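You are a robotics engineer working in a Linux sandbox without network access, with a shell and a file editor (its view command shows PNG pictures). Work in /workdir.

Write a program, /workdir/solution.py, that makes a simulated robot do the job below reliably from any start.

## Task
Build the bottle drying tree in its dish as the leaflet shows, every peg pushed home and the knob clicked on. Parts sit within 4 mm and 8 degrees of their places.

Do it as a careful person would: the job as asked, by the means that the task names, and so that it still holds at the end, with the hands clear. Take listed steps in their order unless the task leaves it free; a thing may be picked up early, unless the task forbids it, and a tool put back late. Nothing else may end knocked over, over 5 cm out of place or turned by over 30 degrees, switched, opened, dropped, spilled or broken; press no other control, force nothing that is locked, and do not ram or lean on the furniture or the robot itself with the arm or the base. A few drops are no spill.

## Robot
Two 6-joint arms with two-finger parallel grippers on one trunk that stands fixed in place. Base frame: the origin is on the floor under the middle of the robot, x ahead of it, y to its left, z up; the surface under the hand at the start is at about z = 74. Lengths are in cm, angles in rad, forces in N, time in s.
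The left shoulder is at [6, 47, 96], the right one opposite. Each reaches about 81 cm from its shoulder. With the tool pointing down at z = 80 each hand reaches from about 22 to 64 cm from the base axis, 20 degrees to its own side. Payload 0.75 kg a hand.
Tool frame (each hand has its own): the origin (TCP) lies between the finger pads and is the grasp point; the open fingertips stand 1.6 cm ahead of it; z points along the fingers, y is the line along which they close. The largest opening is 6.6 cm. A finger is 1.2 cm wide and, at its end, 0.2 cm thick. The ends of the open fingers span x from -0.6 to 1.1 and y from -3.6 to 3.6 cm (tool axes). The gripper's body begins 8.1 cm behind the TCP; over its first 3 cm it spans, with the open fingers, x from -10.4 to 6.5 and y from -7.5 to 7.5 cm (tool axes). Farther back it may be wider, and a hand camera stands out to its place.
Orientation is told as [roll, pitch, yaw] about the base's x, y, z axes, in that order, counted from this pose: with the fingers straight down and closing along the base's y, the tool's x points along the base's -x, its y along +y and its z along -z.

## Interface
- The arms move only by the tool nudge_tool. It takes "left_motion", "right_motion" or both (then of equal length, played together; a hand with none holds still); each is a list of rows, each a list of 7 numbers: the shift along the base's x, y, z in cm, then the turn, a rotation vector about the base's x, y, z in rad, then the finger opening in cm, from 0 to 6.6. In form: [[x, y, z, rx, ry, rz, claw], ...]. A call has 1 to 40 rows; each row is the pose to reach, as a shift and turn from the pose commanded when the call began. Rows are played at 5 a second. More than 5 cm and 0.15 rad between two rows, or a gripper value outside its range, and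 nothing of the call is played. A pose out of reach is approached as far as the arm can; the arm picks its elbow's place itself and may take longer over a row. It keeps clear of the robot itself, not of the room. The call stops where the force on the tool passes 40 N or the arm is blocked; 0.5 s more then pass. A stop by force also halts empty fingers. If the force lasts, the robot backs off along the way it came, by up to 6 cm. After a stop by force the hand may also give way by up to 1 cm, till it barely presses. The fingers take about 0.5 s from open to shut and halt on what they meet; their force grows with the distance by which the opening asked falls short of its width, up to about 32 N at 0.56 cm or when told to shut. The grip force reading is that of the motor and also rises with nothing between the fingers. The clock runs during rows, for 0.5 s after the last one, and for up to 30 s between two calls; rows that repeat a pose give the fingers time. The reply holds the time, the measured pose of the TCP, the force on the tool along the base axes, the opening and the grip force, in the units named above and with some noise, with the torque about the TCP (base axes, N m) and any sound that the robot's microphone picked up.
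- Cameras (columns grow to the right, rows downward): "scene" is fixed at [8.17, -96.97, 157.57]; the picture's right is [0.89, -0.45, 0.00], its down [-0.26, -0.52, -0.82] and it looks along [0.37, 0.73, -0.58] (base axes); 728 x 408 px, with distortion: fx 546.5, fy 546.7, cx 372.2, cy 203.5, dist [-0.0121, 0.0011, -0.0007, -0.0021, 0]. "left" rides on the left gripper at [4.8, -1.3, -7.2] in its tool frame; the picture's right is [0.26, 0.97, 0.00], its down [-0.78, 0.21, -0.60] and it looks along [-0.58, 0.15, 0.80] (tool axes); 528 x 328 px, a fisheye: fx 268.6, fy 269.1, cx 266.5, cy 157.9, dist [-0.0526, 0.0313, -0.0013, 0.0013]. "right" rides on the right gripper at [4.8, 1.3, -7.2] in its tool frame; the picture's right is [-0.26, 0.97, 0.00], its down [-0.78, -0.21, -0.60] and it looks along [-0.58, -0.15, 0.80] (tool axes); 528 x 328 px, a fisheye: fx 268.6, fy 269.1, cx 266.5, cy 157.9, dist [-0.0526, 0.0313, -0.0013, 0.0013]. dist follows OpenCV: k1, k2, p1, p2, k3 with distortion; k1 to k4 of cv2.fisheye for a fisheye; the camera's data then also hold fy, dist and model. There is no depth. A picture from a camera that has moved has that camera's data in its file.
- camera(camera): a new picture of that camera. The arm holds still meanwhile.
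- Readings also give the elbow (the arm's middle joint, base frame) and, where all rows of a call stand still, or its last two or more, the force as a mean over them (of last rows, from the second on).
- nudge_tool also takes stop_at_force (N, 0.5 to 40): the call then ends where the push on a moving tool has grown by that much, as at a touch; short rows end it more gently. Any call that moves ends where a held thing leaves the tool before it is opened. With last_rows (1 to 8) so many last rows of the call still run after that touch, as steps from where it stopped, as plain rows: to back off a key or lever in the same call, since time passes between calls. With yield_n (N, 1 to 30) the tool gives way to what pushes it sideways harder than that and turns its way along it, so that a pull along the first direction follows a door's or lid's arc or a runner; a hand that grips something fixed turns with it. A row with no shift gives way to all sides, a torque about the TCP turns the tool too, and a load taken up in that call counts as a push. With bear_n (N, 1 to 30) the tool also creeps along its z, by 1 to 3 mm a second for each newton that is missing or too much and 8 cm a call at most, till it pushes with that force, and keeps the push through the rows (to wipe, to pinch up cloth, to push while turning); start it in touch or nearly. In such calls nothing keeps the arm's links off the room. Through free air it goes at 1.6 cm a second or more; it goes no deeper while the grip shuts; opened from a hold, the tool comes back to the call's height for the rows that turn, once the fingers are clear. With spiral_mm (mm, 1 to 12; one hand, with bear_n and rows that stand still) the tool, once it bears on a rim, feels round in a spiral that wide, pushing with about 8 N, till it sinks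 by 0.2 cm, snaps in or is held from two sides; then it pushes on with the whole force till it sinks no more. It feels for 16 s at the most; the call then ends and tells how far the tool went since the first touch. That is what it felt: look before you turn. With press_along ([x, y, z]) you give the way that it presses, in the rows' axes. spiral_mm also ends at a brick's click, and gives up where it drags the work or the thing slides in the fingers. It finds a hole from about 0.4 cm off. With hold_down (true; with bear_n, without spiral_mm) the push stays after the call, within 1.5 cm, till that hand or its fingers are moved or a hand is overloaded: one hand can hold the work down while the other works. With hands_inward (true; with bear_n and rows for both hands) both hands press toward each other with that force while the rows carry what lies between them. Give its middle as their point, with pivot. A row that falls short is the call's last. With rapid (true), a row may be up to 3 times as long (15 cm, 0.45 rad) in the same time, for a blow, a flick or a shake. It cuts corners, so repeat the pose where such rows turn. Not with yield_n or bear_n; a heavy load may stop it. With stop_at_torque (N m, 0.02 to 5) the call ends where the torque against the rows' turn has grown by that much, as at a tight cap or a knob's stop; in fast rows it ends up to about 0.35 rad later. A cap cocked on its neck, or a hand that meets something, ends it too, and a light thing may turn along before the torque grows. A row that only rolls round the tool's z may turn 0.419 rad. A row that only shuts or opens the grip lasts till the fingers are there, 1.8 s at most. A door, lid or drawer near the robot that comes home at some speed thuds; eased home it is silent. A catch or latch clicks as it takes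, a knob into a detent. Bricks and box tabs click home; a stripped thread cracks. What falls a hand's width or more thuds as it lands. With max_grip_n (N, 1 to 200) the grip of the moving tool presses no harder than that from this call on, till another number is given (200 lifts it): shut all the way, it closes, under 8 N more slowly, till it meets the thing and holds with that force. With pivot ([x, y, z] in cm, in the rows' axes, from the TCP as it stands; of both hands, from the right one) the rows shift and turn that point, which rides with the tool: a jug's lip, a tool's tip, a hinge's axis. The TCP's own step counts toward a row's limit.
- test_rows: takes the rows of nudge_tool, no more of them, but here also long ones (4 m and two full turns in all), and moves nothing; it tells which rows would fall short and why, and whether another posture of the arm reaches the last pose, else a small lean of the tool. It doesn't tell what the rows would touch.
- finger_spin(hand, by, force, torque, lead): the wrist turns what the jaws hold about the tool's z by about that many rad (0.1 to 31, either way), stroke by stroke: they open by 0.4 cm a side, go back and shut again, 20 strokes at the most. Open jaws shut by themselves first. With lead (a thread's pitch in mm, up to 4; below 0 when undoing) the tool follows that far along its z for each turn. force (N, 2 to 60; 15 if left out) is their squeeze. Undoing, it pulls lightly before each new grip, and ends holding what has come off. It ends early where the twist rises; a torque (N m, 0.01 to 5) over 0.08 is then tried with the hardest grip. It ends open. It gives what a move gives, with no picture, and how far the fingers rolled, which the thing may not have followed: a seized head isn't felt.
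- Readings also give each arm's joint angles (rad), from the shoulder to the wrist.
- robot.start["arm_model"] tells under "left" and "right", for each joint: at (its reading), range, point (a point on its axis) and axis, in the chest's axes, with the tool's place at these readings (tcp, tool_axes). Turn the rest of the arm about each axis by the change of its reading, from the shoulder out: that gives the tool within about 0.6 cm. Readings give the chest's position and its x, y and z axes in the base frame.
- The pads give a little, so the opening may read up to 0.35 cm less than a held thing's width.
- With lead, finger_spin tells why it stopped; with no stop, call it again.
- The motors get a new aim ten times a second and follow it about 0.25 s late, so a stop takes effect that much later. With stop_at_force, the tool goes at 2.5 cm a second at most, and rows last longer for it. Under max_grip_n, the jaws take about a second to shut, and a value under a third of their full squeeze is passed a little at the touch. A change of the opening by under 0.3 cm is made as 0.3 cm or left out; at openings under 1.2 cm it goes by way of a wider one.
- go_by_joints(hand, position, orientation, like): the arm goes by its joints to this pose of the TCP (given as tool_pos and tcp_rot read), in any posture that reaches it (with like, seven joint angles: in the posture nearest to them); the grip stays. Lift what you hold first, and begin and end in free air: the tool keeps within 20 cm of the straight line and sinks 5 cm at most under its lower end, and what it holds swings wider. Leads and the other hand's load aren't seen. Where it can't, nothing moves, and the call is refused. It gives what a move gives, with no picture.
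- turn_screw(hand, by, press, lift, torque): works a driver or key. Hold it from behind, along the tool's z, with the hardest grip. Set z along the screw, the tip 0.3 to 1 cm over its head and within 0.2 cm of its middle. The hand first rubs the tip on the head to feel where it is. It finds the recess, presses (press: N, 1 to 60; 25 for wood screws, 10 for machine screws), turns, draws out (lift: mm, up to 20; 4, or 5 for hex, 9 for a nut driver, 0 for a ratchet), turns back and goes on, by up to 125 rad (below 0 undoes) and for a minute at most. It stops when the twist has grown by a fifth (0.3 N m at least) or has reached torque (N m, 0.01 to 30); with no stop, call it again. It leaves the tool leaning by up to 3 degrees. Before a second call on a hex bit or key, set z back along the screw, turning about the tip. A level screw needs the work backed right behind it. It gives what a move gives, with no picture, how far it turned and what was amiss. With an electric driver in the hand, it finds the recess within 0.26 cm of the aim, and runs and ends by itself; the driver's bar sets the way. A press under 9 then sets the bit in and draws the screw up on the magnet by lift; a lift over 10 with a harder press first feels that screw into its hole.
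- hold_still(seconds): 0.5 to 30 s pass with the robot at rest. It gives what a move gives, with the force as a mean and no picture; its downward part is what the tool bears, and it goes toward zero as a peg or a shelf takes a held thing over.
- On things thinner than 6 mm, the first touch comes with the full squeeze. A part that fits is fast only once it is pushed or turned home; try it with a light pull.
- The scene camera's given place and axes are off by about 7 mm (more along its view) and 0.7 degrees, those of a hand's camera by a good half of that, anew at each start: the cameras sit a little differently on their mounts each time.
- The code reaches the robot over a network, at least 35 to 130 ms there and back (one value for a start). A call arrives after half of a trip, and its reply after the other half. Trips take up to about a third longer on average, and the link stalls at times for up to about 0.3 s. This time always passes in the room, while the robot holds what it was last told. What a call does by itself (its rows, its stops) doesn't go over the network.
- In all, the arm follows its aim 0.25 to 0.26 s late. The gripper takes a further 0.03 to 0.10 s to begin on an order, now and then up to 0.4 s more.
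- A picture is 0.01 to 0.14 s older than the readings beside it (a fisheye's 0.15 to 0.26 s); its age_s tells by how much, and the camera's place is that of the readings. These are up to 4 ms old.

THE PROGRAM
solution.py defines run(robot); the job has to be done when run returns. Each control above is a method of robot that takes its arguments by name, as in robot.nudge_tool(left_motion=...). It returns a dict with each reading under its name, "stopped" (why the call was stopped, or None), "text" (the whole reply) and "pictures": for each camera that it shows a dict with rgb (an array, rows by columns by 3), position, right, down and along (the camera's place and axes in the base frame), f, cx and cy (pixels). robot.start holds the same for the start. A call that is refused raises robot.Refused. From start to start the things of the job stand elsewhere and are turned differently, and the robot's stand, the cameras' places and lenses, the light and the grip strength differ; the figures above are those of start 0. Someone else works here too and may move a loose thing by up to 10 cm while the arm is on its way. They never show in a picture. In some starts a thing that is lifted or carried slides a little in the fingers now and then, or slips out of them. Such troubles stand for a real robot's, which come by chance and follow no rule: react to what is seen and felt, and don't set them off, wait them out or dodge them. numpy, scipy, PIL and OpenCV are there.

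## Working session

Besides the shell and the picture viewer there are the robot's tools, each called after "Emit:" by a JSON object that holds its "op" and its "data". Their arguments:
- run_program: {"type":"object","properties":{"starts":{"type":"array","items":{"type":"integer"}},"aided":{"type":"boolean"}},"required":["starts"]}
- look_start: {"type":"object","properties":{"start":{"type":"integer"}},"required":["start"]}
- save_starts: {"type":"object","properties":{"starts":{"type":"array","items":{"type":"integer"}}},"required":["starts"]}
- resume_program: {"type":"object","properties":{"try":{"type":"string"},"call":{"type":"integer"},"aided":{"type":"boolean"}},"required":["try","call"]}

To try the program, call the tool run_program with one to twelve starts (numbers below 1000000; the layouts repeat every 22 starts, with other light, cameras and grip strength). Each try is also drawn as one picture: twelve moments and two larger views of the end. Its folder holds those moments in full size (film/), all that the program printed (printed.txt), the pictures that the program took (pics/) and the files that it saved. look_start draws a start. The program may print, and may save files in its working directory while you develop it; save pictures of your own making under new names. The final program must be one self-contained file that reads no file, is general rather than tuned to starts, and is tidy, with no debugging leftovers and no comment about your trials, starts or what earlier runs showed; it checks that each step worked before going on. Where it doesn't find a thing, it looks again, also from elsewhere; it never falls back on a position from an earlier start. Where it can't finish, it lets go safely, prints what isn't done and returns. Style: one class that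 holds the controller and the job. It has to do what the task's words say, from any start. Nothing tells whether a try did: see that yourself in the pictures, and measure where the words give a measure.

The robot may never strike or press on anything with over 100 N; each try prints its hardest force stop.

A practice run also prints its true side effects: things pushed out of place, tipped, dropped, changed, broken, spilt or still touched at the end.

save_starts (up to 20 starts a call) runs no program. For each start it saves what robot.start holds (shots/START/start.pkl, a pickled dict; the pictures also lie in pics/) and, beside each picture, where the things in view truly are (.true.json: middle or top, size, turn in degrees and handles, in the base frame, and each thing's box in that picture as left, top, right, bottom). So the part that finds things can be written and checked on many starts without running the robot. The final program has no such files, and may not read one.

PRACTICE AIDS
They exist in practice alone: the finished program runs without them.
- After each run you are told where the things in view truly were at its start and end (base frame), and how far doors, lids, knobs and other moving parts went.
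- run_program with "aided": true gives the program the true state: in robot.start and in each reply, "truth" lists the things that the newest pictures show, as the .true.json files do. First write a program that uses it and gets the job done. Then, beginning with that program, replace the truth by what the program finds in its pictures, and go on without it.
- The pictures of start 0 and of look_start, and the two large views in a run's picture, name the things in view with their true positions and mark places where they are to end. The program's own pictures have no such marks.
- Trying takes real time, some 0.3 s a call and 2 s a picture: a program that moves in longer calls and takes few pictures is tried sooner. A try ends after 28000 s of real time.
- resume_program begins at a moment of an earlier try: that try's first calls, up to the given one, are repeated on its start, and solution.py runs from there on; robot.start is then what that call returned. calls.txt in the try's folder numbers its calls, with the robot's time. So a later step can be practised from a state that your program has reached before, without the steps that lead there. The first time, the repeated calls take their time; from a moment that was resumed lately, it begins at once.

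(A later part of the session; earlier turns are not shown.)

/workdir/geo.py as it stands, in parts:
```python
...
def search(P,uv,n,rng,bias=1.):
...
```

```bash
cd /workdir; cat src/25_survey.py src/10_arms.py
```

```text
    # ---------------------------------------------------------------- finding the parts

    def watch(self, arm):
        """Takes a picture and updates all that it shows; the view's "found" lists the parts that it confirms.

        A peg alone says little about the tree's pose, so the tree's pegs are fitted only after one of its hubs.
        """
        view = self.look(arm)
        if not arm.knows_fingers and view.width > 5:
            arm.knows_fingers = self.find_fingers(view)
        self.note_board(view)
        view.found = [arm.load.part] if arm.load and self.track_load(view) else []
        eye = self.camera(view)[:3, 3]
        near = [(np.linalg.norm(part.frame[:3, 3] - eye), part)
                for part in self.those(None, "glimpsed", "loose", "built")]
        twigs = self.those("peg", "built")
        for distance, part in sorted(near, key=lambda entry: (entry[1] in twigs, entry[0] / BOUNDS[entry[1].kind][1])):
            if part.kind == "holder" or distance > 30 + 2 * FOOTPRINT[part.kind]:
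                continue
            if part in twigs and not any(found in self.built for found in view.found if found.state != "held"):
                continue
            if part.kind == "peg" and tilt_of(part.frame) > LYING and part.frame[2, 3] < BOARD + 3:
                self.sort_ends(view, part)
            if self.track(view, part):
                view.found.append(part)
                if part.state == "glimpsed" and np.linalg.norm(eye - part.seen_from) > 4:
                    part.state, part.sought, part.astray = "loose", False, tilt_of(part.frame) > 0.1
                if part.state != "built" and not self.plausible(part.kind, middle_of(part.kind, part.frame), part):
                    part.state = "missing"
            elif part.misses >= 2 and part.state != "built":
                part.state = "missing"
            elif part.misses >= 2 and part.kind == "hub":
                part.misses = 0
                self.loosen(self.dish, 0.3, 0.3)
        other = self.other(arm)
        if other.load and other.load.part.kind != "peg" and other.way_out is not None:
            self.track(view, other.load.part)
        self.discover(view)
        return view

    def leaflet_foot(self):
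        """The leaflet stands behind the pegs' holders and the dish."""
        holders = sorted(part.frame[0, 3] for part in self.those(None, "loose") if part.rack or part.kind == "holder")
        return max([50.0, self.dish.frame[0, 3] + FOOTPRINT["dish"]] + [x + 8.5 for x in holders[-2:-1]])

    def plausible(self, kind, place, skip=None):
        """Whether a part could be at a place: near the dish, not in another of its kind, nor in the leaflet."""
        twin = any(np.linalg.norm((middle_of(kind, part.frame) - place) * [1, 1, 0.15]) < FOOTPRINT[kind]
                   for part in self.those(kind, "glimpsed", "loose") if part is not skip)
        ahead, aside, _ = place - self.dish.frame[:3, 3]
        near = ahead < 22 and abs(aside) < 55
        return kind == "dish" or near and not twin and (kind == "peg" or place[0] < self.leaflet_foot() - 1)

    def vacant(self, kind, place, margin, skip=None):
        return all(np.linalg.norm(part.frame[:2, 3] - place[:2]) > FOOTPRINT[kind] + FOOTPRINT[part.kind] + margin
                   for part in self.those(None, "glimpsed", "loose")
                   if part is not skip and (kind, part.kind) != ("peg", "holder"))

    def discover(self, view):
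        """Looks for missing parts in a picture, and for those that are astray also lying down."""
        eye = self.camera(view)[:3, 3]
        for kind in COLOUR if view.arm.calibrated else ["dish"]:
            for place in self.spot(view, kind, STANDING)[:10] if self.those(kind, "missing") else ():
                missing = self.those(kind, "missing")
                if missing and self.vacant(kind, place, -1.0) and self.plausible(kind, place):
                    part = min(missing, key=lambda part: np.linalg.norm(part.frame[:3, 3] - place))
                    self.try_place(view, part, pose(about_z(heading(part.frame)), place))
            for part in [part for part in self.those(kind, "missing") if part.astray and kind in FALLEN][:1]:
                places = self.spot(view, kind, FALLEN)
                hidden = shadowed(1.03 * (places + UP - eye), self.obstacles() - [*eye, -0.3])
                part.rack = False
                for place in [place for place in places[~hidden]
                              if np.linalg.norm(place - eye) < 36 and place[0] < self.leaflet_foot()][:3]:
                    if part.state == "missing" and self.plausible(kind, place):
                        self.try_place(view, part, self.likeliest_rest(view, part, place))

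    def try_place(self, view, part, frame):
        """Takes a missing part as glimpsed if its edges show near a pose."""
        before, part.frame, camera = part.frame, frame, self.camera(view)
        part.keyed = part.kind == "hub" or part is self.dish and bool(self.built)
        self.forget(part)
        fit = self.fit_part(view, part, 1.2 + FOOTPRINT[part.kind] / 4)
        if fit and fit.count >= 30 and fit.share > CONVINCING and fit.surprise < 20:
            place = middle_of(part.kind, camera @ nudged(inverse(camera) @ frame, fit.twist))
            if self.plausible(part.kind, place) if tilt_of(frame) > LYING else self.vacant(part.kind, place, -0.5):
                self.absorb(fit.slope, fit, fit.noise * 16)
                self.loosen(part, 0.1, 1.0)
                part.state, part.misses, part.collar, part.seen_from = "glimpsed", 0, 0.0, camera[:3, 3]
                return
        part.frame = before
        self.loosen(part, 0, 0)

    def inspect(self, arm, target, swing=0.0, lean=0.3, distance=14.0, avoid=()):
        """Goes and looks at a place, keeping clear of some more balls. None if the arm cannot get to a vantage."""
        tool = self.vantage(arm, np.asarray(target, float), swing * arm.sign, lean, distance, avoid)
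        if tool is None:
            return None
        if not arm.load:
            arm.opening = OPEN
        try:
            self.travel(arm, tool)
        except Trouble:
            return None
        return self.watch(arm)

    def expect(self, arms, parts):
        """Looks from where the arms are and makes sure that one of these parts is in its place."""
        root = self.dish if parts[0] in self.built else parts[0]
        for _ in range(2):
            if [part for arm in arms for part in self.watch(arm).found if part in parts]:
                return
            self.loosen(root, 0.8, 0.3)
        root.state = "missing"
        raise Trouble(f"the {parts[0].kind} is not where it was")

    def calibrate(self, arm):
        """Learns an arm's errors by looking at the dish from several sides."""
        self.travel(self.other(arm), self.parking(self.other(arm)))
        sightings = 0
        for k, (swing, lean, distance) in enumerate(CIRCUIT * 3):
            target = DISH_GUESSES[k % len(DISH_GUESSES)] if self.dish.state == "missing" else self.dish.frame[:2, 3]
            view = self.inspect(arm, [*target, BOARD + 2], swing, lean, distance)
            sightings += bool(view and self.dish in view.found)
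            arm.calibrated = sightings >= 2
            if sightings >= 3 and arm.knows_fingers:
                return
        raise Trouble("the dish is not to be seen")

    def nearest_arm(self, place):
        return min(self.arms.values(), key=lambda arm: np.linalg.norm((place - arm.shoulder)[:2]) + 15 * bool(arm.load))

    def confirm(self, part):
        """Has a closer look at a part that was glimpsed."""
        for swing in (0.0, 0.5, -0.4):
            target = carry(part.frame, 3 * UP)
            if part.state == "glimpsed":
                self.inspect(self.nearest_arm(target), target, swing)
        if part.state == "glimpsed":
            part.state = "missing"

    def search(self):
        """Looks over the board, first where missing parts were last; what is still missing then counts as astray."""
        spots = [np.array([x, y, BOARD + 3]) for x, y in BOARD_SPOTS]
        last = [part.frame[:3, 3] for part in self.unfound() if part.seen_from is not None]
        spots = sorted(spots, key=lambda spot: cdist([spot], last).min()) if last else spots
        spots = [place + 3 * UP for place in last[:2]] + spots
        for part in self.unfound():
            part.sought = True
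        for k in range(3 * len(spots)):
            if self.those(None, "glimpsed"):
                self.confirm(self.those(None, "glimpsed")[0])
            elif self.unfound() and spots:
                target = spots.pop(0)
                self.inspect(self.nearest_arm(target), target, (0, 0.5, -0.4)[k % 3], 0.3, 19)
        for part in self.unfound():
            part.sought, part.astray = part.astray, True

    def wake(self):
        """Learns what the first pictures tell of the hands, and takes over the arms."""
        for arm in self.arms.values():
            view = self.new_view(arm, self.robot.start["pictures"][arm.name], self.width(arm))
            arm.knows_fingers = self.find_fingers(view)
            self.take_aim(arm)

    def key_dish(self):
        """Finds which way the dish's post faces; two views have to agree."""
        dish, earlier = self.dish, []
        for swing in (0.0, 0.6, -0.5, 0.3, -0.9, 0.9):
            view = self.inspect(self.nearest_arm(dish.frame[:3, 3]), dish.frame[:3, 3] + 3 * UP, swing, 0.1, 8)
            if not view or dish not in view.found:
                continue
            post = self.outliner(view, dish, SHAPES["dish"][1:])
            spin = self.key_spin(view, inverse(self.camera(view)) @ dish.frame, post)
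            if spin is None:
                continue
            if any(abs(wrapped(spin - other, QUARTER)) < 0.1 for other in earlier):
                dish.frame, dish.keyed = spun(dish.frame, spin), True
                self.loosen(dish, 0, 0.06)
                self.track(view, dish)
                return
            earlier.append(spin)
        raise Trouble("the dish's post is not to be made out")

    def exposure(self, place):
        """The cost of holding a part up at a place; it is least over the bare board to either side of the dish."""
        ahead, aside, height = place - self.dish.frame[:3, 3]
        return 0.1 * np.hypot(ahead + 6, abs(aside) - 17) + 0.02 * height

    def showings(self, arm):
        """Pairs of poses, best first, in which one hand shows the cup's underside to the other's camera."""
        other, obstacles, found = self.other(arm), self.obstacles(), []
        for place, yaw, lean in product(SHOW_PLACES, (1.0, 1.4), (1.2, 1.5)):
            rotation = hand_turn(yaw * arm.sign, lean)
            tool = pose(rotation, place - rotation @ self.in_hand(arm)[:3, 3])
            cost = self.effort(arm, [tool], 0, obstacles, 4.5) + self.exposure(place)
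            if cost == np.inf:
                continue
            shown = np.vstack([obstacles, self.arm_balls(arm, self.joints_for(arm, tool), 1, True)])
            for its_yaw, its_lean in product((1.2, 1.6), (0.9, 1.2, 1.5)):
                rotation = hand_turn(its_yaw * other.sign, its_lean)
                eye = pose(rotation, place - rotation @ [-4, 0, 5])
                slant = np.arccos((eye @ other.mount)[:3, 2] @ (tool @ self.in_hand(arm))[:3, 2])
                found.append((cost + self.effort(other, [eye], OPEN, shown, 1.5) + 4 * slant ** 2, tool, eye))
        return [entry[1:] for entry in sorted(found, key=lambda entry: entry[0]) if entry[0] < np.inf]

    def key_cup(self, arm):
        """Finds which way the square hole under the held cup faces; two views have to agree."""
        other, cup, earlier = self.other(arm), arm.load.part, []
        other.opening = OPEN
        for tool, eye in self.showings(arm)[:5]:
            self.travel(arm, tool)
            self.watch(arm)
            arm.way_out = tool
            self.travel(other, eye)
            view = self.look(other)
            frame, outline = inverse(self.camera(view)) @ self.place_of(cup), self.outliner(view, cup)
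            spread = np.diag(np.repeat([0.03, 0.6], 3) ** 2)
            guess, _ = self.sweep(view, outline, frame, spread, np.zeros((1, 6)))
            fit = self.align(view, outline, frame, spread, (5, 3.5, 2.5, 2, 2), guess)
            spin = self.key_spin(view, nudged(frame, fit.twist), hole_edges) if fit and fit.share > 0.4 else None
            if spin is None:
                continue
            agreeing = [angle for angle in earlier if abs(wrapped(spin - angle, QUARTER)) < 0.15]
            if agreeing:
                spin -= wrapped(spin - agreeing[0], QUARTER) / 2
                arm.load.frame, arm.load.taken = spun(arm.load.frame, spin), spun(arm.load.taken, spin)
                cup.keyed = True
                self.travel(other, self.parking(other))
                return
            earlier.append(spin)
        raise Trouble("the hole under the cup is not to be made out")


def resting(kind, tilt):
    """The pose in which a tilted part lies on the floor with its middle over the origin."""
    rotation = about_y(tilt) @ about_z(QUARTER / 2 * (kind == "hub"))
    lowest = (BALLS[kind][:, :3] @ rotation[2] - BALLS[kind][:, 3]).min()
    return pose(rotation, [-BOUNDS[kind][0] * np.sin(tilt), 0, -lowest])


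def rests(kind):
    """All poses in which a part may have come to rest."""
    return [pose(about_z(yaw)) @ resting(kind, tilt) for tilt in TILTS[kind]
            for yaw in np.linspace(0, 2 * np.pi, int(11 * BOUNDS[kind][1] * np.sin(tilt)) + 1, endpoint=False)]


class Trouble(Exception):
    """A step that did not work."""


class TreeBuilder:
    """Controls both arms, keeps track of the parts, and does the job."""

    def __init__(self, robot):
        self.robot = robot
        self.reading = robot.start
        self.clicked = False
        self.arms = {hand: self.new_arm(hand, 21 * k) for k, hand in enumerate(HANDS)}
        kinds = [kind for kind, entry in KIT.items() for _ in range(entry.count)]
        self.parts = [self.new_part(kind, 42 + 6 * k) for k, kind in enumerate(kinds)]
        self.dish = self.parts[0]
        self.built = []
        self.failed = []
        self.site = None
        self.lag = 0.0
        self.barred = 0
        self.idle = 0
        spread = np.r_[0.012, 0.015, 0.02, 0.035, 0.035, 0.035, [WOBBLE] * 6, [0.006] * 3, [0.4] * 3, 0.3, 0.3, 0.5]
        self.doubt = np.diag(np.r_[spread, spread, np.zeros(6 * len(kinds))] ** 2)

    def new_arm(self, hand, slot):
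        """errors: joint offsets, their passing wobble, the camera's turn and shift, the base's shift."""
        start = self.robot.start
        shoulder = np.add(start["chest position"], start["arm_model"][hand]["point"][1])
        tool = self.read_pose(hand)
        return Record(name=hand, slot=slot, shoulder=shoulder, sign=JOINT_SIGN[hand], aim=tool,
                      mount=inverse(tool) @ self.given_camera(start["pictures"][hand]), errors=np.zeros(21),
                      seen_at=None, pads_seen=[], knows_fingers=False, calibrated=False, trim=np.zeros(6),
                      shades=[BOARD_SHADE], opening=OPEN, load=None, way_out=None)

    @staticmethod
    def new_part(kind, slot):
        """state: missing, glimpsed (from one place), loose, held or built. astray: it may have fallen over."""
        return Record(slot=slot, kind=kind, state="missing", frame=np.eye(4), seen_from=None, misses=0, sought=False,
                      astray=kind == "cup", rack=kind == "peg", keyed=kind == "hub", parent=None, seat=None,
                      proud=0.0, pressings=0, collar=0.0)

    def other(self, arm):
        return self.arms["left" if arm.name == "right" else "right"]

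    # ---------------------------------------------------------------- kinematics

    @staticmethod
    def chain(arm, q):
        """The tool's pose, and each joint's axis and a point on it."""
        waist = about_z(arm.sign * q[0])
        upper = waist @ about_y(q[1])
        fore = upper @ about_y(q[2])
        roll = fore @ about_z(arm.sign * q[3])
        hand = roll @ about_y(q[4])
        elbow = arm.shoulder + upper @ UPPER_ARM
        wrist = elbow + FOREARM * fore[:, 2]
        tool = pose(hand @ about_z(arm.sign * q[5]), wrist + HAND_LENGTH * hand[:, 2])
        axes = np.array([arm.sign * UP, waist[:, 1], waist[:, 1], arm.sign * fore[:, 2], roll[:, 1],
                         arm.sign * hand[:, 2]])
        return tool, axes, np.array([arm.shoulder, arm.shoulder, elbow, wrist, wrist, wrist])

    def jacobian(self, arm, q, point=None):
        """Turn and shift of a point of the tool for each joint's motion."""
        tool, axes, pivots = self.chain(arm, q)
        point = tool[:3, 3] if point is None else point
        return np.vstack([axes.T, np.cross(axes, point - pivots).T])

    @staticmethod
    def solve(arm, tool):
        """Joint angles for a pose, elbow up; a pose beyond reach gives the stretched arm."""
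        wrist = tool[:3, 3] - HAND_LENGTH * tool[:3, 2] - arm.shoulder
        upper, kink = np.linalg.norm(UPPER_ARM), np.arctan2(UPPER_ARM[0], UPPER_ARM[2])
        bend = np.arccos(np.clip((wrist @ wrist - upper ** 2 - FOREARM ** 2) / (2 * upper * FOREARM), -1, 1))
        waist = np.arctan2(wrist[1], wrist[0])
        lift = (np.arctan2(np.hypot(*wrist[:2]), wrist[2]) - kink
                - np.arctan2(FOREARM * np.sin(bend), upper + FOREARM * np.cos(bend)))
        rest = (about_z(waist) @ about_y(lift + bend + kink)).T @ tool[:3, :3]
        return np.array([arm.sign * waist, lift, bend + kink, arm.sign * np.arctan2(rest[1, 2], rest[0, 2]),
                         np.arccos(np.clip(rest[2, 2], -1, 1)), arm.sign * np.arctan2(rest[2, 1], -rest[2, 0])])

    def joints_for(self, arm, tool):
        """The joint readings at which the tool truly has this pose."""
        return self.solve(arm, shifted(tool, -arm.errors[18:])) - arm.errors[:6] - arm.errors[6:12]

    def true_tool(self, arm, q):
        return shifted(self.chain(arm, q + arm.errors[:6] + arm.errors[6:12])[0], arm.errors[18:])

    def read_pose(self, hand):
        angles = Rotation.from_euler("xyz", self.reading[hand + "_tcp_rot"]).as_matrix()
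        return pose(angles @ FINGERS_DOWN, self.reading[hand + "_tool_pos"])

    def joints(self, arm):
        return self.solve(arm, self.read_pose(arm.name))

    def tool(self, arm):
        return self.true_tool(arm, self.joints(arm))

    def width(self, arm):
        return self.reading[arm.name + "_width"]

    # ---------------------------------------------------------------- motion

    def note(self, reply):
        """Keeps the newest readings, and whether the knob was last heard to go on or to come off."""
        self.reading, heard = reply, str(reply.get("heard"))
        self.clicked = (self.clicked or "snap" in heard or "click" in heard) and "pop" not in heard

    def play(self, paths, **options):
        """Plays joint aims, given for each hand's name, as rows. False if the call was cut short."""
        count = max(len(path) for path in paths.values())
        for first in range(0, count, 40):
            rows, aims = {}, {}
            for hand, path in paths.items():
                arm, rows[hand + "_motion"] = self.arms[hand], []
                for k in range(first, min(count, first + 40)):
                    aims[hand] = self.chain(arm, path[min(k, len(path) - 1)])[0]
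                    twist = twist_between(arm.aim, aims[hand]).tolist()
                    rows[hand + "_motion"].append(twist[3:] + twist[:3] + [float(arm.opening)])
            self.note(self.robot.nudge_tool(**rows, **options))
            for hand in paths:
                self.arms[hand].aim = aims[hand]
            if self.reading["stopped"] or "out of reach" in self.reading["text"]:
                for hand in paths:
                    self.take_aim(self.arms[hand])
                return False
        return True

    def take_aim(self, arm):
        """Makes the commanded pose known by sending the arm to where it is."""
        q = self.joints(arm)
        arm.aim = self.chain(arm, self.aim_for(arm, q))[0]
        angles = Rotation.from_matrix(arm.aim[:3, :3] @ FINGERS_DOWN).as_euler("xyz")
        try:
            self.note(self.robot.go_by_joints(hand=arm.name, position=arm.aim[:3, 3].tolist(),
                                              orientation=angles.tolist(), like=np.insert(q, 2, 0).tolist()))
        except self.robot.Refused:
            arm.aim = self.read_pose(arm.name)

    def aimed(self, arm):
        return self.solve(arm, arm.aim)

    def between(self, arm, start, end, pace):
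        """Joint aims from start to end, the start left out, with rows of at most pace cm."""
        count = int(abs(end - start).max() / 0.15) + 1
        while True:
            path = [start + (end - start) * k / count for k in range(count + 1)]
            tools = [self.chain(arm, q)[0] for q in path]
            twists = np.array([twist_between(a, b) for a, b in zip(tools, tools[1:])])
            excess = max(np.linalg.norm(twists[:, :3], axis=1).max() * 28,
                         np.linalg.norm(twists[:, 3:], axis=1).max()) / pace
            if excess <= 1:
                return path[1:]
            count = max(count + 1, int(count * excess))

    def perform(self, paths):
        """Plays joint aims and checks that the arms got through with what they hold."""
        complete = self.play(paths)
        for arm in self.arms.values():
            if arm.load and self.width(arm) < arm.load.grip.width / 2:
                self.lose(arm)
                raise Trouble("a part slipped out of the fingers")
        if not complete:
            raise Trouble("an arm was stopped on its way")

    def through(self, aims, pace=3.5):
        """Moves through joint aims, given for each hand's name."""
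        paths = {}
        for hand, stations in aims.items():
            path = [self.aimed(self.arms[hand])]
            for q in stations:
                path += self.between(self.arms[hand], path[-1], q, pace)
            paths[hand] = path[1:] + path[-1:]
        self.perform(paths)

    def aim_for(self, arm, q, push=NO_PUSH):
        """The aim that holds the soft joints at q against their weight, with the tool pushing by a force."""
        tool, axes, pivots = self.chain(arm, q)
        weight = np.cross(axes, (tool[:3, 3] + pivots[3]) / 2 - pivots)[:, 2]
        return q + SAG * weight + arm.trim + np.cross(axes, tool[:3, 3] - pivots) @ push / STIFFNESS

    def leading(self, arm, tools):
        """Aims for closely spaced true poses; each joint's aim leads it by its friction."""
        q, aims = self.joints(arm), []
        stations = [self.joints_for(arm, tool) for tool in tools]
        ways = np.clip((self.aimed(arm) - self.aim_for(arm, q)) / DEAD_BAND, -1, 1)
        for previous, q in zip([q] + stations, stations):
            ways = np.clip(ways + (q - previous) / 0.004, -1, 1)
            aims.append(self.aim_for(arm, q) + DEAD_BAND * ways)
        return aims

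    def slide(self, goals, step=1.0):
        """Moves tools along straight lines; goals are pairs of an arm and a true pose."""
        aims = {}
        for arm, goal in goals:
            start = self.tool(arm)
            twist = twist_between(start, goal)
            count = int(max(np.linalg.norm(twist[3:]), 25 * np.linalg.norm(twist[:3])) / step) + 1
            aims[arm.name] = self.leading(arm, [nudged(start, twist * k / count) for k in range(1, count + 1)])
        self.through(aims)

    def shake(self, moves, sizes=TREMBLE):
        """Makes short moves (arm, true pose, push) with the aims trembling, which frees the joints of friction."""
        shares = np.minimum(np.arange(1, len(sizes) + 1) / (0.6 * len(sizes)), 1)
        paths = {}
        for arm, goal, push in moves:
            start, end = self.aimed(arm), self.aim_for(arm, self.joints_for(arm, goal), push)
            paths[arm.name] = [start + (end - start) * share + DITHER * size for share, size in zip(shares, sizes)]
        self.perform(paths)

    def inch(self, goals):
        """Makes a short step in free air, and trims the aims so that the next step like it is more exact."""
        self.shake([(arm, goal, NO_PUSH) for arm, goal in goals])
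        for arm, goal in goals:
            arm.trim = np.clip(arm.trim + TRIM_GAIN * (self.joints_for(arm, goal) - self.joints(arm)), -0.03, 0.03)

    def relax(self, arms):
        """Ends a push without pulling."""
        self.shake([(arm, self.tool(arm), NO_PUSH) for arm in arms], np.zeros(6))

    def grip(self, arms, opening):
        for arm in arms:
            arm.opening = opening
        self.play({arm.name: [self.aimed(arm)] * 2 for arm in arms})
```

```bash
cd /workdir; cat > z1.py <<'E'
import sys,cv2,numpy as np,glob
r=sys.argv[1]; ims=[]
for a in sys.argv[2:]:
    n,x,y=map(int,a.split(','))
    f=glob.glob(f'/workdir/runs/{r}/pics/{n:03d}_*.png')[0]; im=cv2.imread(f)[::-1,::-1].copy()
    im=cv2.copyMakeBorder(im,80,80,80,80,0)[y:y+160,x:x+160]
    im=cv2.resize(im,None,fx=3,fy=3,interpolation=cv2.INTER_CUBIC); cv2.putText(im,f.split('/')[-1],(5,20),0,.6,(0,255,255),2); ims.append(im)
while len(ims)%3: ims.append(ims[0]*0)
cv2.imwrite('/workdir/v/a.png',np.vstack([np.hstack(ims[i:i+3]) for i in range(0,len(ims),3)]))
E
python3 z1.py 047_start79 166,255,250 170,260,250 171,255,260 193,245,235 195,240,220 190,260,250; ls runs/047_start79/pics | grep png | sed -n 20,40p | tr '\n' ' '
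```

```text
046_right.png 049_left.png 051_left.png 053_left.png 056_left.png 058_left.png 060_left.png 063_right.png 065_left.png 067_left.png 070_right.png 074_right.png 078_left.png 082_left.png 091_left.png 094_right.png 095_left.png 096_right.png 101_left.png 102_right.png 116_left.png 
```

View /workdir/v/a.png

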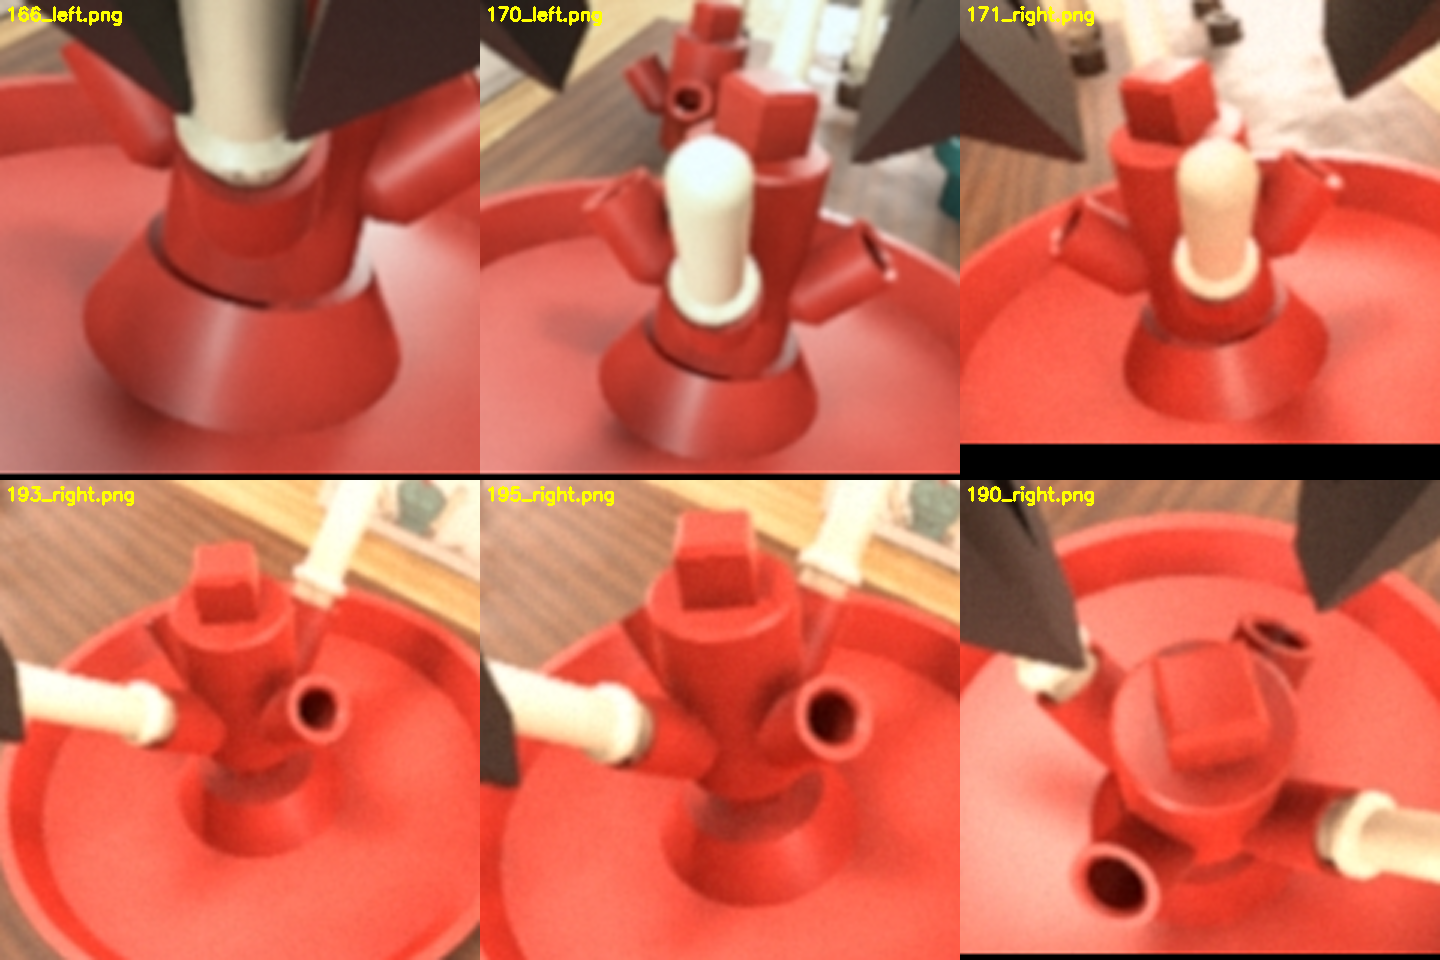

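```bash
cd /workdir; ls runs/*/dev.txt 2>/dev/null | tail -30; cat src/dev.py; cat build.sh; cat x.py; cat x10.py
```

```text
runs/032_start6/dev.txt
runs/033_start11/dev.txt
runs/034_start13/dev.txt
runs/034_start15/dev.txt
runs/034_start16/dev.txt
runs/034_start17/dev.txt
runs/034_start18/dev.txt
runs/034_start19/dev.txt
runs/034_start5/dev.txt
runs/034_start6/dev.txt
runs/036_start0/dev.txt
runs/036_start2/dev.txt
runs/036_start4/dev.txt
runs/036_start7/dev.txt
runs/037_start1/dev.txt
runs/037_start3/dev.txt
runs/037_start5/dev.txt
runs/037_start8/dev.txt
runs/038_start0/dev.txt
runs/038_start2/dev.txt
runs/038_start4/dev.txt
runs/038_start6/dev.txt
runs/043_start32/dev.txt
runs/043_start33/dev.txt
runs/043_start41/dev.txt
runs/043_start43/dev.txt
runs/045_start1/dev.txt
runs/045_start10/dev.txt
runs/045_start19/dev.txt
runs/045_start6/dev.txt


import pickle,os,time,traceback
np.set_printoptions(precision=2,suppress=True,linewidth=200)
RESUME=None
MAXSTEPS=999
MAXTROUBLE=5
MAXREAL=3000
class Done(BaseException): pass
class Spy:
    def __init__(s,robot):
        s.r=robot; s.start=robot.start; s.Refused=robot.Refused; s.n=0; s.truth=robot.start.get('truth'); s.log=[]
    def __getattr__(s,k):
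        f=getattr(s.r,k)
        def g(**kw):
            o=f(**kw); s.n+=1; s.truth=o.get('truth',s.truth)
            if k=='camera': s.log.append((s.n,k,kw,o))
            return o
        return g
def F(v,d=2): return '('+' '.join('%.*f'%(d,x) for x in v)+')'
def nm(p): return p.kind+str((p.slot-42)//6)
class Dev(TreeBuilder):
    def __init__(s,robot):
        s.robot=Spy(robot); s.steps=0; s.nstep=0; s.troubles=0
        os.makedirs('ov',exist_ok=True); os.makedirs('st',exist_ok=True); s.out=open('dev.txt','w'); s.det=open('det.txt','w'); s.t0=time.time()
        if RESUME:
            s.robot.n,d=pickle.load(open(RESUME,'rb')); s.__dict__.update(d); s.nstep-=1; [vars(s).setdefault(k,0) for k in('lag','barred','idle')]
        else: super().__init__(s.robot); s.wake()
    def say(s,*a):
        for f in (s.out,s.det): print('[%d]'%s.robot.n,*a,file=f,flush=True)
    def detail(s,*a): print('[%d]  '%s.robot.n,*a,file=s.det,flush=True)
    def note(s,reply):
        super().note(reply)
        if reply['stopped'] or reply.get('heard'): s.say('  !!',reply['stopped'],reply.get('heard'))
        a=getattr(s,'moving',None)
        if a and (a.load or s.h0 is not None):
            if s.h0 is None: s.h0=s.t_grip
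            s.detail('mv hand %.1f z%.2f'%(np.degrees(heading(s.tool(a)@inverse(s.h0))),(s.tool(a)-s.h0)[2,3]),'w',s.width(a),'f',F(reply[a.name+'_wrist_force'],0),s.tree())
        if 'out of reach' in reply['text']: s.say('  !! reach',[(k[:5],v[:150]) for k,v in reply.items() if 'out of reach' in k])
    def checkpoint(s,name):
        d={k:v for k,v in s.__dict__.items() if k not in('robot','out','det','lastfit','t0','steps','troubles')}
        pickle.dump((s.robot.n,d),open(f'st/{name}.pkl','wb'))
    def step(s):
        s.n0=s.robot.n; s.nstep+=1; s.checkpoint('%d'%s.robot.n); s.steps+=1
        if s.steps>MAXSTEPS or s.troubles>=MAXTROUBLE or time.time()-s.t0>MAXREAL: raise Done()
        s.detail('STEP t=%.0f real %.0f'%(s.reading['t'],time.time()-s.t0)); s.n0=s.robot.n
        down=['%s%s t%s y%d'%(t['name'].split()[-1],F(t['centre'],1),t.get('tilt'),t['yaw']) for t in s.robot.truth or [] if t['centre'][2]<78.3 and t['name'].split()[-1] in('peg','hub') or t['name'].split()[-1] in('cup','knob','dish') and t.get('tilt',0)>20 and t['centre'][2]<80]
        if down and down!=getattr(s,'down',0): s.say('  DOWN',down); s.down=down
        super().step()
    def attempt(s,f,*a):
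        try: f(*a)
        except (Trouble,s.robot.Refused) as e: s.troubles+=1; s.say('TROUBLE',e,'/'.join(dict.fromkeys(x.name for x in traceback.extract_tb(e.__traceback__)[1:])))
    def new_view(s,arm,picture,width):
        v=super().new_view(arm,picture,width); v.n=s.robot.n; v.big=cv2.resize(picture['rgb'],None,fx=2,fy=2,interpolation=cv2.INTER_CUBIC); v.txt=[]; return v
    def mark(s,v,places,c):
        for p in places: cv2.circle(v.big,(int(p[0]*2+1),int(p[1]*2+1)),1,c,-1)
    def save(s,v): cv2.imwrite('ov/%04d.jpg'%v.n,v.big[::-1,::-1,::-1])
    def align(s,*a,**k):
        f=s.lastfit=super().align(*a,**k)
        if f: f.places=s.pixels(a[0],carry(nudged(a[2],f.twist),f.points)); f.redness=0
        return f
    def creamy(s,*a): s.lastfit.redness=t=super().creamy(*a); return t
    def true_of(s,p):
        T=[t for t in s.robot.truth or [] if t['name'].split()[-1]==p.kind]
        if not T: return ''
        c=carry(s.place_of(p),UP*{'dish':2.1,'hub':3.5,'peg':4.1,'cup':2.4,'knob':1.8}[p.kind]); t=min(T,key=lambda t:np.linalg.norm(c-t['centre']))
        if np.linalg.norm(c-t['centre'])>4: return 'T?'
        return 'T'+F(c-t['centre'],1)+('y%.0f'%np.degrees(wrapped(heading(s.place_of(p))-np.radians(t['yaw']),QUARTER)) if p.keyed else '')+('t%d'%t['tilt'] if t['tilt'] and p.kind!='peg' else '')
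    def track(s,v,p):
        old=p.frame; s.lastfit=None; ok=super().track(v,p); f=s.lastfit
        if f is not None and f.count>=30:
            s.mark(v,f.places,(0,255,0) if ok else (255,128,0))
            if not ok or p.kind!='peg' or f.surprise>12: v.txt.append('%s%s n%d sh%.2f r%.1f su%.0f d%.2f %s'%('' if ok else 'X',nm(p),f.count,f.share,f.redness,f.surprise,np.linalg.norm(p.frame[:3,3]-old[:3,3]),s.true_of(p) if ok else ''))
        return ok
    def track_load(s,v):
        l=v.arm.load; old=l.frame; ok=super().track_load(v); f=s.lastfit; m=s.true_mount(v.arm); tw=twist_between(m@old,m@l.frame)
        if f is not None: s.mark(v,f.places,(0,255,255) if ok else (255,0,0)); v.txt.append('LOAD%s n%d sh%.2f su%.0f %s%s'%('' if ok else 'X',f.count,f.share,f.surprise,F(tw[:3]*57,0),F(tw[3:])))
        if not ok or np.linalg.norm(carry(m@l.frame@inverse(m@old),PAD)-PAD)>.3 or np.linalg.norm(tw[:3])>.07: s.say('  load',v.arm.name,nm(l.part),v.txt[-1:] )
        return ok
    def try_place(s,v,p,place):
        s.lastfit=None; super().try_place(v,p,place); f=s.lastfit; ok=p.state=='glimpsed'
        if f is not None: s.mark(v,f.places,(255,255,0) if ok else (255,0,255)); v.txt.append('%s%s%s n%d sh%.2f su%.0f'%('+' if ok else '-',nm(p),F(place[:2,3],0)+('t%.1f'%tilt_of(place) if tilt_of(place) else ''),f.count,f.share,f.surprise))
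    def watch(s,a):
        before=[p.state for p in s.parts]; v=super().watch(a); s.save(v); s.detail('see',a.name[0],' | '.join(v.txt))
        for p,b in zip(s.parts,before):
            if p.state=='missing' and b!='missing': s.say('  gone',nm(p),b,F(p.frame[:2,3],0))
        return v
    def find_fingers(s,v):
        ok=super().find_fingers(v); s.detail('fingers',v.arm.name,ok,len(v.arm.pads_seen),v.arm.errors[15:18]); return ok
    def key_spin(s,v,frame,outline):
        r=super().key_spin(v,frame,outline); s.say('  key',v.arm.name,r and '%.0f'%np.degrees(r))
        if r is not None: f=spun(frame,r); s.mark(v,s.pixels(v,carry(f,outline(f)[0])),(255,0,255))
        s.save(v); return r
    def search(s):
        super().search(); s.say('search: unfound',[nm(p) for p in s.unfound()],' '.join(nm(p)+F(p.frame[:2,3],0) for p in s.those(None,'loose') if p.kind not in('peg','holder')))
    def take(s,T):
        (s.say if any(tilt_of(t.part.frame)>LYING and t.part.state=='loose' or t.part.frame[2,3]>85 and t.part.state=='loose' for t in T) else s.detail)('take@%d'%s.n0,*['%s %s lean %.2f s%.1f c%.1f %s%s %s'%(t.arm.name,nm(t.part),np.arccos(min(1,-t.hold[2,2])),carry(t.hold,PAD)[2],getattr(t,'cost',0),F(t.part.frame[:3,3],1),F(t.part.frame[:3,2]),s.true_of(t.part)) for t in T]); super().take(T)
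    def grip(s,A,o):
        super().grip(A,o)
        if o==0: s.detail('grip',[s.width(a) for a in A])
    def note_load(s,t):
        miss=twist_between(inverse(t.hold),inverse(s.tool(t.arm))@t.part.frame); c=carry(inverse(s.tool(t.arm))@t.part.frame@t.hold,PAD)-PAD
        (s.say if np.linalg.norm(c)>.3 else s.detail)('  got',t.arm.name[0],nm(t.part),'off',F(c),F(miss[:3]*57,0),'w',s.width(t.arm)); s.t_grip=s.tool(t.arm); super().note_load(t)
    def shake(s,moves,*a,**k):
        super().shake(moves,*a,**k)
        if getattr(s,'pressing',None): s.pressing[1].append('%.0fN '%np.linalg.norm(moves[0][2])+''.join(F(s.off_seat(t)) for t in s.pressing[0]))
    def line_up(s,T):
        s.pressing=(T,[])
        try: super().line_up(T)
        finally: L=s.pressing[1]; s.pressing=None; s.detail('line_up',' '.join(x[3:] for x in L[-4:]))
    def press(s,T,trial):
        s.pressing=(T,['from '+''.join(F(s.off_seat(t)) for t in T)]); r=None
        try: r=super().press(T,trial); return r
        finally:
            L=s.pressing[1]; s.pressing=None; s.detail('press','\n      '.join(L)); s.say('  press',r,L[0][5:],'->',L[-1])
    def assemble(s,T):
        s.say('assemble@%d'%s.n0,*['%s %s c%.1f'%(t.arm.name[0],nm(t.part),t.cost) for t in T],'t=%.0f'%s.reading['t']); super().assemble(T)
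    def leave(s,T):
        if T: s.say('  leave',*['%.2f'%s.off_seat(t)[2] for t in T])
        super().leave(T)
    def check_seats(s,A,P):
        P0=list(P); super().check_seats(A,P)
        s.say('  seat',*[nm(p)+F((inverse(p.parent.frame@p.seat)@p.frame)[:3,3])+(' PROUD' if p.proud else '') for p in P0],s.true_of(P0[0]) if len(P0)==1 else '')
    def move_tree(s,t,M):
        n=s.n0; s.moving=t.arm; s.h0=None
        try: super().move_tree(t,M)
        finally: s.moving=None
        M=M[-1]; s.say('move@%d'%n,t.arm.name[0],'lean %.1f'%np.arccos(min(1,-t.hold[2,2])),'lead %d by %.0f'%(t.lead,np.degrees(heading(M[-1]))),'turned %.0f'%np.degrees(s.turned()),F(s.dish.frame[:2,3],1),s.true_of(t.part),s.tree())
    def tree(s):
        T=sorted([t for t in s.robot.truth or [] if t['name'].split()[-1] in('hub','dish') and np.linalg.norm(np.subtract(t['centre'][:2],s.dish.frame[:2,3]))<4],key=lambda t:t['centre'][2])
        return 'true yaws '+' '.join('%d%s%s'%(t['yaw'],'/t%d'%t['tilt'] if t['tilt'] else '','/z%.1f'%t['centre'][2] if round(t['centre'][2],1) not in(77.1,81.1,86.5,91.9) else '') for t in T) if T else ''
    def final(s):
        T=s.robot.truth
        if not T: return ''
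        k=lambda n:[t for t in T if t['name'].split()[-1]==n]
        if not k('dish'): return 'no dish'
        d=np.array(k('dish')[0]['centre']); H=sorted(k('hub'),key=lambda t:t['centre'][2]); out=[]
        for p in [p for p in k('peg') if np.hypot(*(p['centre']-d)[:2])<7]:
            h=min(H,key=lambda h:abs(h['centre'][2]+1.5-p['centre'][2])); v=np.subtract(p['centre'],h['centre'])
            out.append((np.hypot(*v[:2])-4.65)*.66+(v[2]-1.5)*.75)
        d0=[t for t in s.robot.start['truth'] if t['name'].endswith('dish')]
        return 'pegs %d proud max %.2f'%(len(out),max(out+[-9]))+' z'+F([t['centre'][2] for t in H+k('cup')+k('knob')],1)+' '+s.tree()+(' dish moved %.1f %d'%(np.linalg.norm(d-d0[0]['centre']),k('dish')[0]['yaw']-d0[0]['yaw']) if d0 else '')
    def hand_over(s,a,tool):
        p=a.load.part; h=inverse(s.in_hand(a)); s.say('hand_over@%d'%s.n0,a.name,nm(p),'s=%.1f lean %.2f'%(carry(h,PAD)[2],np.arccos(-h[2,2])),F(tool[:3,3],0)); super().hand_over(a,tool)
    def sort_ends(s,v,p):
        z=p.frame[:3,2]; super().sort_ends(v,p)
        v.txt.append('collar %.2f'%p.collar)
        if z@p.frame[:3,2]<0: s.say('  flipped',nm(p),'%.2f'%p.collar)
    def put_down(s,a,f): s.say('put_down',nm(a.load.part),F(f[:2,3],0)); super().put_down(a,f)
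    def lose(s,a): s.say('  LOST',nm(a.load.part),F(s.tool(a)[:3,3],0)); super().lose(a)
def job(s): s.build()
def run(robot):
    s=Dev(robot)
    try: job(s)
    except Done: pass
    except Exception: s.say(traceback.format_exc()); print(traceback.format_exc())
    s.say('END t=%.0f real %.0f'%(s.reading['t'],time.time()-s.t0),s.undone(s.home),s.final())
    pickle.dump(s.robot.log,open('log.pkl','wb'))
#!/bin/bash
cd /workdir; if [ -z "$1" ]; then cat src/[0-9]*.py src/zz_run.py > solution.py; else cat src/[0-9]*.py src/dev.py "$@" > solution.py; fi; python3 -m py_compile solution.py
MAXTROUBLE=6; MAXREAL=3600
exec(open('/workdir/x2.py').read())
MAXREAL=1900
class Dev(Dev):
    strokes=0; cam=None
    def move_tree(s,t,M):
        if abs(heading(M[0][-1]))>.5:
            s.strokes+=1
            if s.strokes in(1,4): s.cam=t.arm
        try: super().move_tree(t,M)
        finally: s.cam=None
    def play(s,paths,**o):
        a=s.cam
        if a is None or not a.load or len(paths.get(a.name,()))<12: return super().play(paths,**o)
        P=paths[a.name]; s.cam=None; k=int(s.rng.integers(1,max(2,len(P)-12))); m=int(s.rng.choice([2,14]))
        super().play({a.name:P[:k]}); a.opening=3.4; super().play({a.name:[P[k-1]]*3+P[k:k+m]}); s.say('CAM',k,m,len(P))
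        s.lose(a); raise Trouble('forced stroke slip')
```

```bash
cd /workdir; cat > e8.py <<'E'
import cv2,numpy as np,glob,sys
ims=[]
for s in range(int(sys.argv[2]),int(sys.argv[3])):
    im=cv2.imread(f'runs/{sys.argv[1]}_start{s}/film.png')
    fs=sorted(glob.glob(f'runs/{sys.argv[1]}_start{s}/pics/*.png'))
    a=cv2.imread(fs[-1])[::-1,::-1].copy(); cv2.putText(a,str(s),(5,25),0,.8,(0,255,255),2); ims.append(a)
while len(ims)%3: ims.append(ims[0]*0)
cv2.imwrite('v/b.png',np.vstack([np.hstack(ims[i:i+3]) for i in range(0,len(ims),3)]))
E
python3 e8.py 047 68 79
```

```text
(no output)
```

View /workdir/v/b.png

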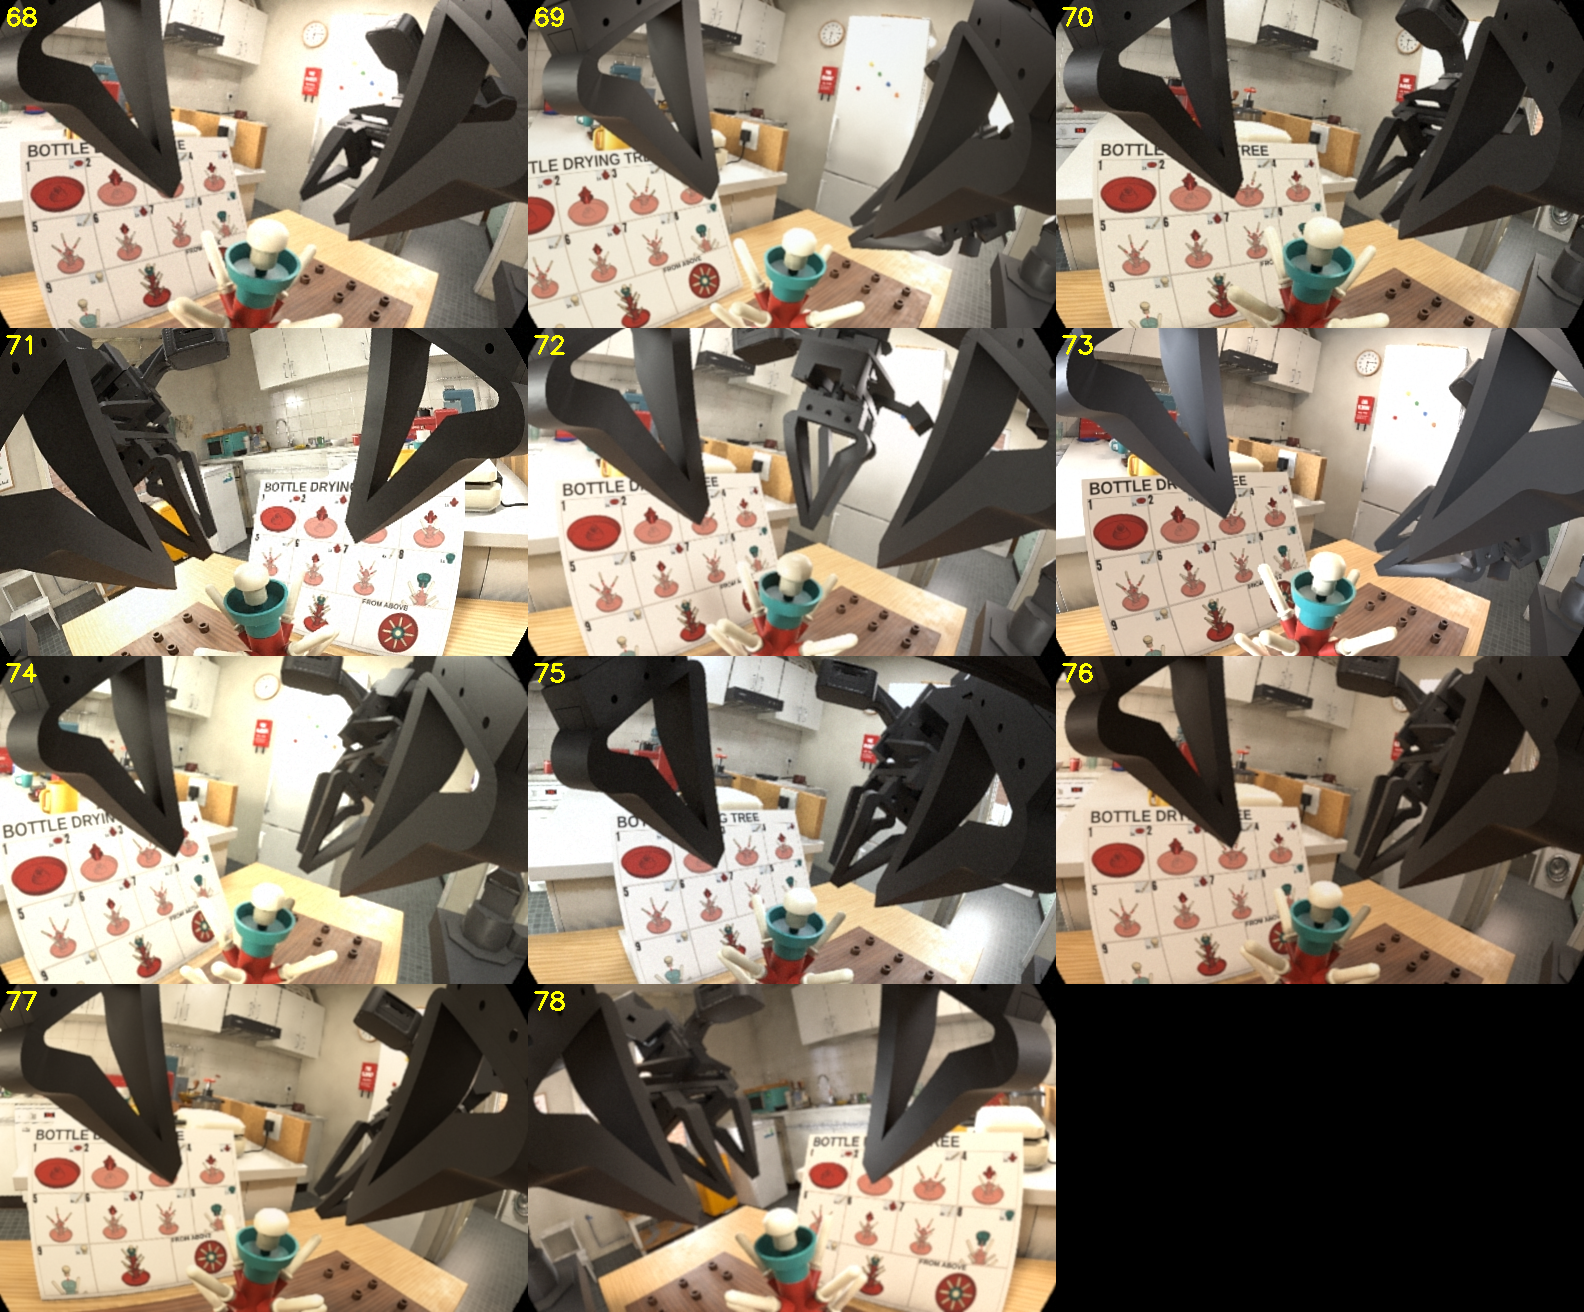

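```bash
cd /workdir; grep -h -A7 "got .* hub" runs/034_start13/det.txt | grep -E "mv hand|got|move@" | cut -c1-170 | head -70; python3 - <<'E'
import glob,re,numpy as np
R=[]
for f in sorted(glob.glob('/workdir/runs/03[2-7]_*/det.txt')+glob.glob('/workdir/runs/04*/det.txt')):
    cur=[]
    for l in open(f):
        m=re.search(r'mv hand (\S+) z(\S+)',l)
        if m: cur.append((float(m[1]),float(m[2]),l.split('true yaws')[-1].strip()))
        elif 'move@' in l:
            if cur and max(abs(c[0]) for c in cur)>20:
                k=int(np.argmax([c[1] for c in cur])); R.append((cur[k][1],cur[k][0],cur[-3][1] if len(cur)>2 else 9,len(cur[k][2].split())-1,f.split('/')[-2],cur[k][2]))
            cur=[]
R.sort(reverse=True); print(len(R))
for r in R[:15]: print(r)
for t in (1,2,3):
    z=np.array([r[0] for r in R if r[3]==t]); print(t,len(z),z.mean().round(2),z.std().round(2),np.percentile(z,[5,50,95]).round(2))
print(np.percentile([r[2] for r in R],[0,5,50,95,99,100]))
E
```

```text
[83]     got l hub14 off (0.22 0.11 -0.05) (-0 0 0) w 1.49
[173]   got r hub14 off (0.14 -0.05 0.31) (0 0 -0) w 1.49
[174]   mv hand 90.5 z1.05 w 1.5 f (3 4 -2) true yaws -3 -91/z82.2
[175]   mv hand 88.4 z0.43 w 1.5 f (1 0 1) true yaws -3 -92/t2/z81.6
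[176]   mv hand 88.3 z0.16 w 1.49 f (3 4 3) true yaws -3 -92/t2/z81.3
[177]   mv hand 88.5 z0.15 w 2.9 f (-2 -2 0) true yaws -3 -93
[178]   mv hand 88.5 z4.55 w 2.9 f (0 -1 -2) true yaws -3 -93
[179] move@163 r lean 0.0 lead 0 by 89 turned 87 (37.5 -1.7) T(0.3 -0.4 -0.1)y-1 true yaws -3 -93
[230]     got l hub15 off (-0.08 -0.03 -0.11) (0 0 0) w 1.49
[357]     got r hub13 off (0.08 -0.03 0.10) (0 -0 0) w 1.49
[437]     got r hub13 off (0.10 0.04 0.11) (-0 -0 0) w 1.49
[438]   mv hand -96.9 z0.38 w 1.5 f (-3 -6 -5) true yaws -86 -180/t1/z81.3 -49/t1/z86.7 83/t1/z92.2
[439]   mv hand -83.1 z0.08 w 1.5 f (2 6 0) true yaws -87 -177/t2 -42/t2 95/t2/z92.0
[440]   mv hand -91.5 z0.17 w 1.49 f (-3 -5 -1) true yaws -87 -179/t1 -47/t1 87/t3/z92.0
[441]   mv hand -88.7 z0.07 w 1.49 f (1 6 2) true yaws -87 -179/t2/z81.2 -45/t2 90/t2
[442]   mv hand -89.0 z0.12 w 1.49 f (0 0 -1) true yaws -87 -179/t1 -45/t1 89/t3/z92.0
[443]   mv hand -89.0 z0.16 w 2.9 f (0 0 -1) true yaws -87 -179 -45 89
[444]   mv hand -89.1 z3.78 w 2.9 f (3 4 -0) true yaws -87 -179 -45 89
142
(5.24, -49.0, 0.03, 1, '045_start6', '-98 -10')
(4.97, -83.1, -0.0, 3, '034_start6', '-86 -88 -135 -180')
(4.89, 72.0, 0.13, 1, '045_start1', '-62 120')
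(4.85, 123.0, 0.17, 2, '034_start17', '-38 53 98')
(4.81, 76.9, 0.02, 3, '045_start6', '-93 -2 134 180')
(4.81, -57.1, 0.13, 3, '032_start4', '-85 -177 -133 2')
(4.78, -46.0, 0.24, 2, '043_start43', '125 -145 -100')
(4.75, -111.1, 0.15, 2, '032_start14', '-122 147 11')
(4.71, 42.9, 0.31, 2, '034_start6', '-127 -126 -171')
(4.61, 31.7, 0.19, 3, '034_start16', '-89 -178 50 -175')
(4.61, -88.6, -0.01, 1, '032_start4', '-176 93')
(4.6, 57.4, 0.08, 3, '032_start4', '-34 -124 -77 59')
(4.57, -34.1, 0.09, 3, '032_start4', '-85 -175 -133 2')
(4.56, -77.0, 0.07, 1, '032_start6', '-168 -169')
(4.55, 88.5, 0.16, 1, '034_start13', '-3 -93')
1 36 3.86 0.59 [3.   3.78 4.68]
2 43 3.76 0.58 [2.91 3.78 4.75]
3 63 3.62 0.56 [2.87 3.54 4.61]
[-0.12   -0.03    0.07    0.3     0.4077  0.45  ]
```

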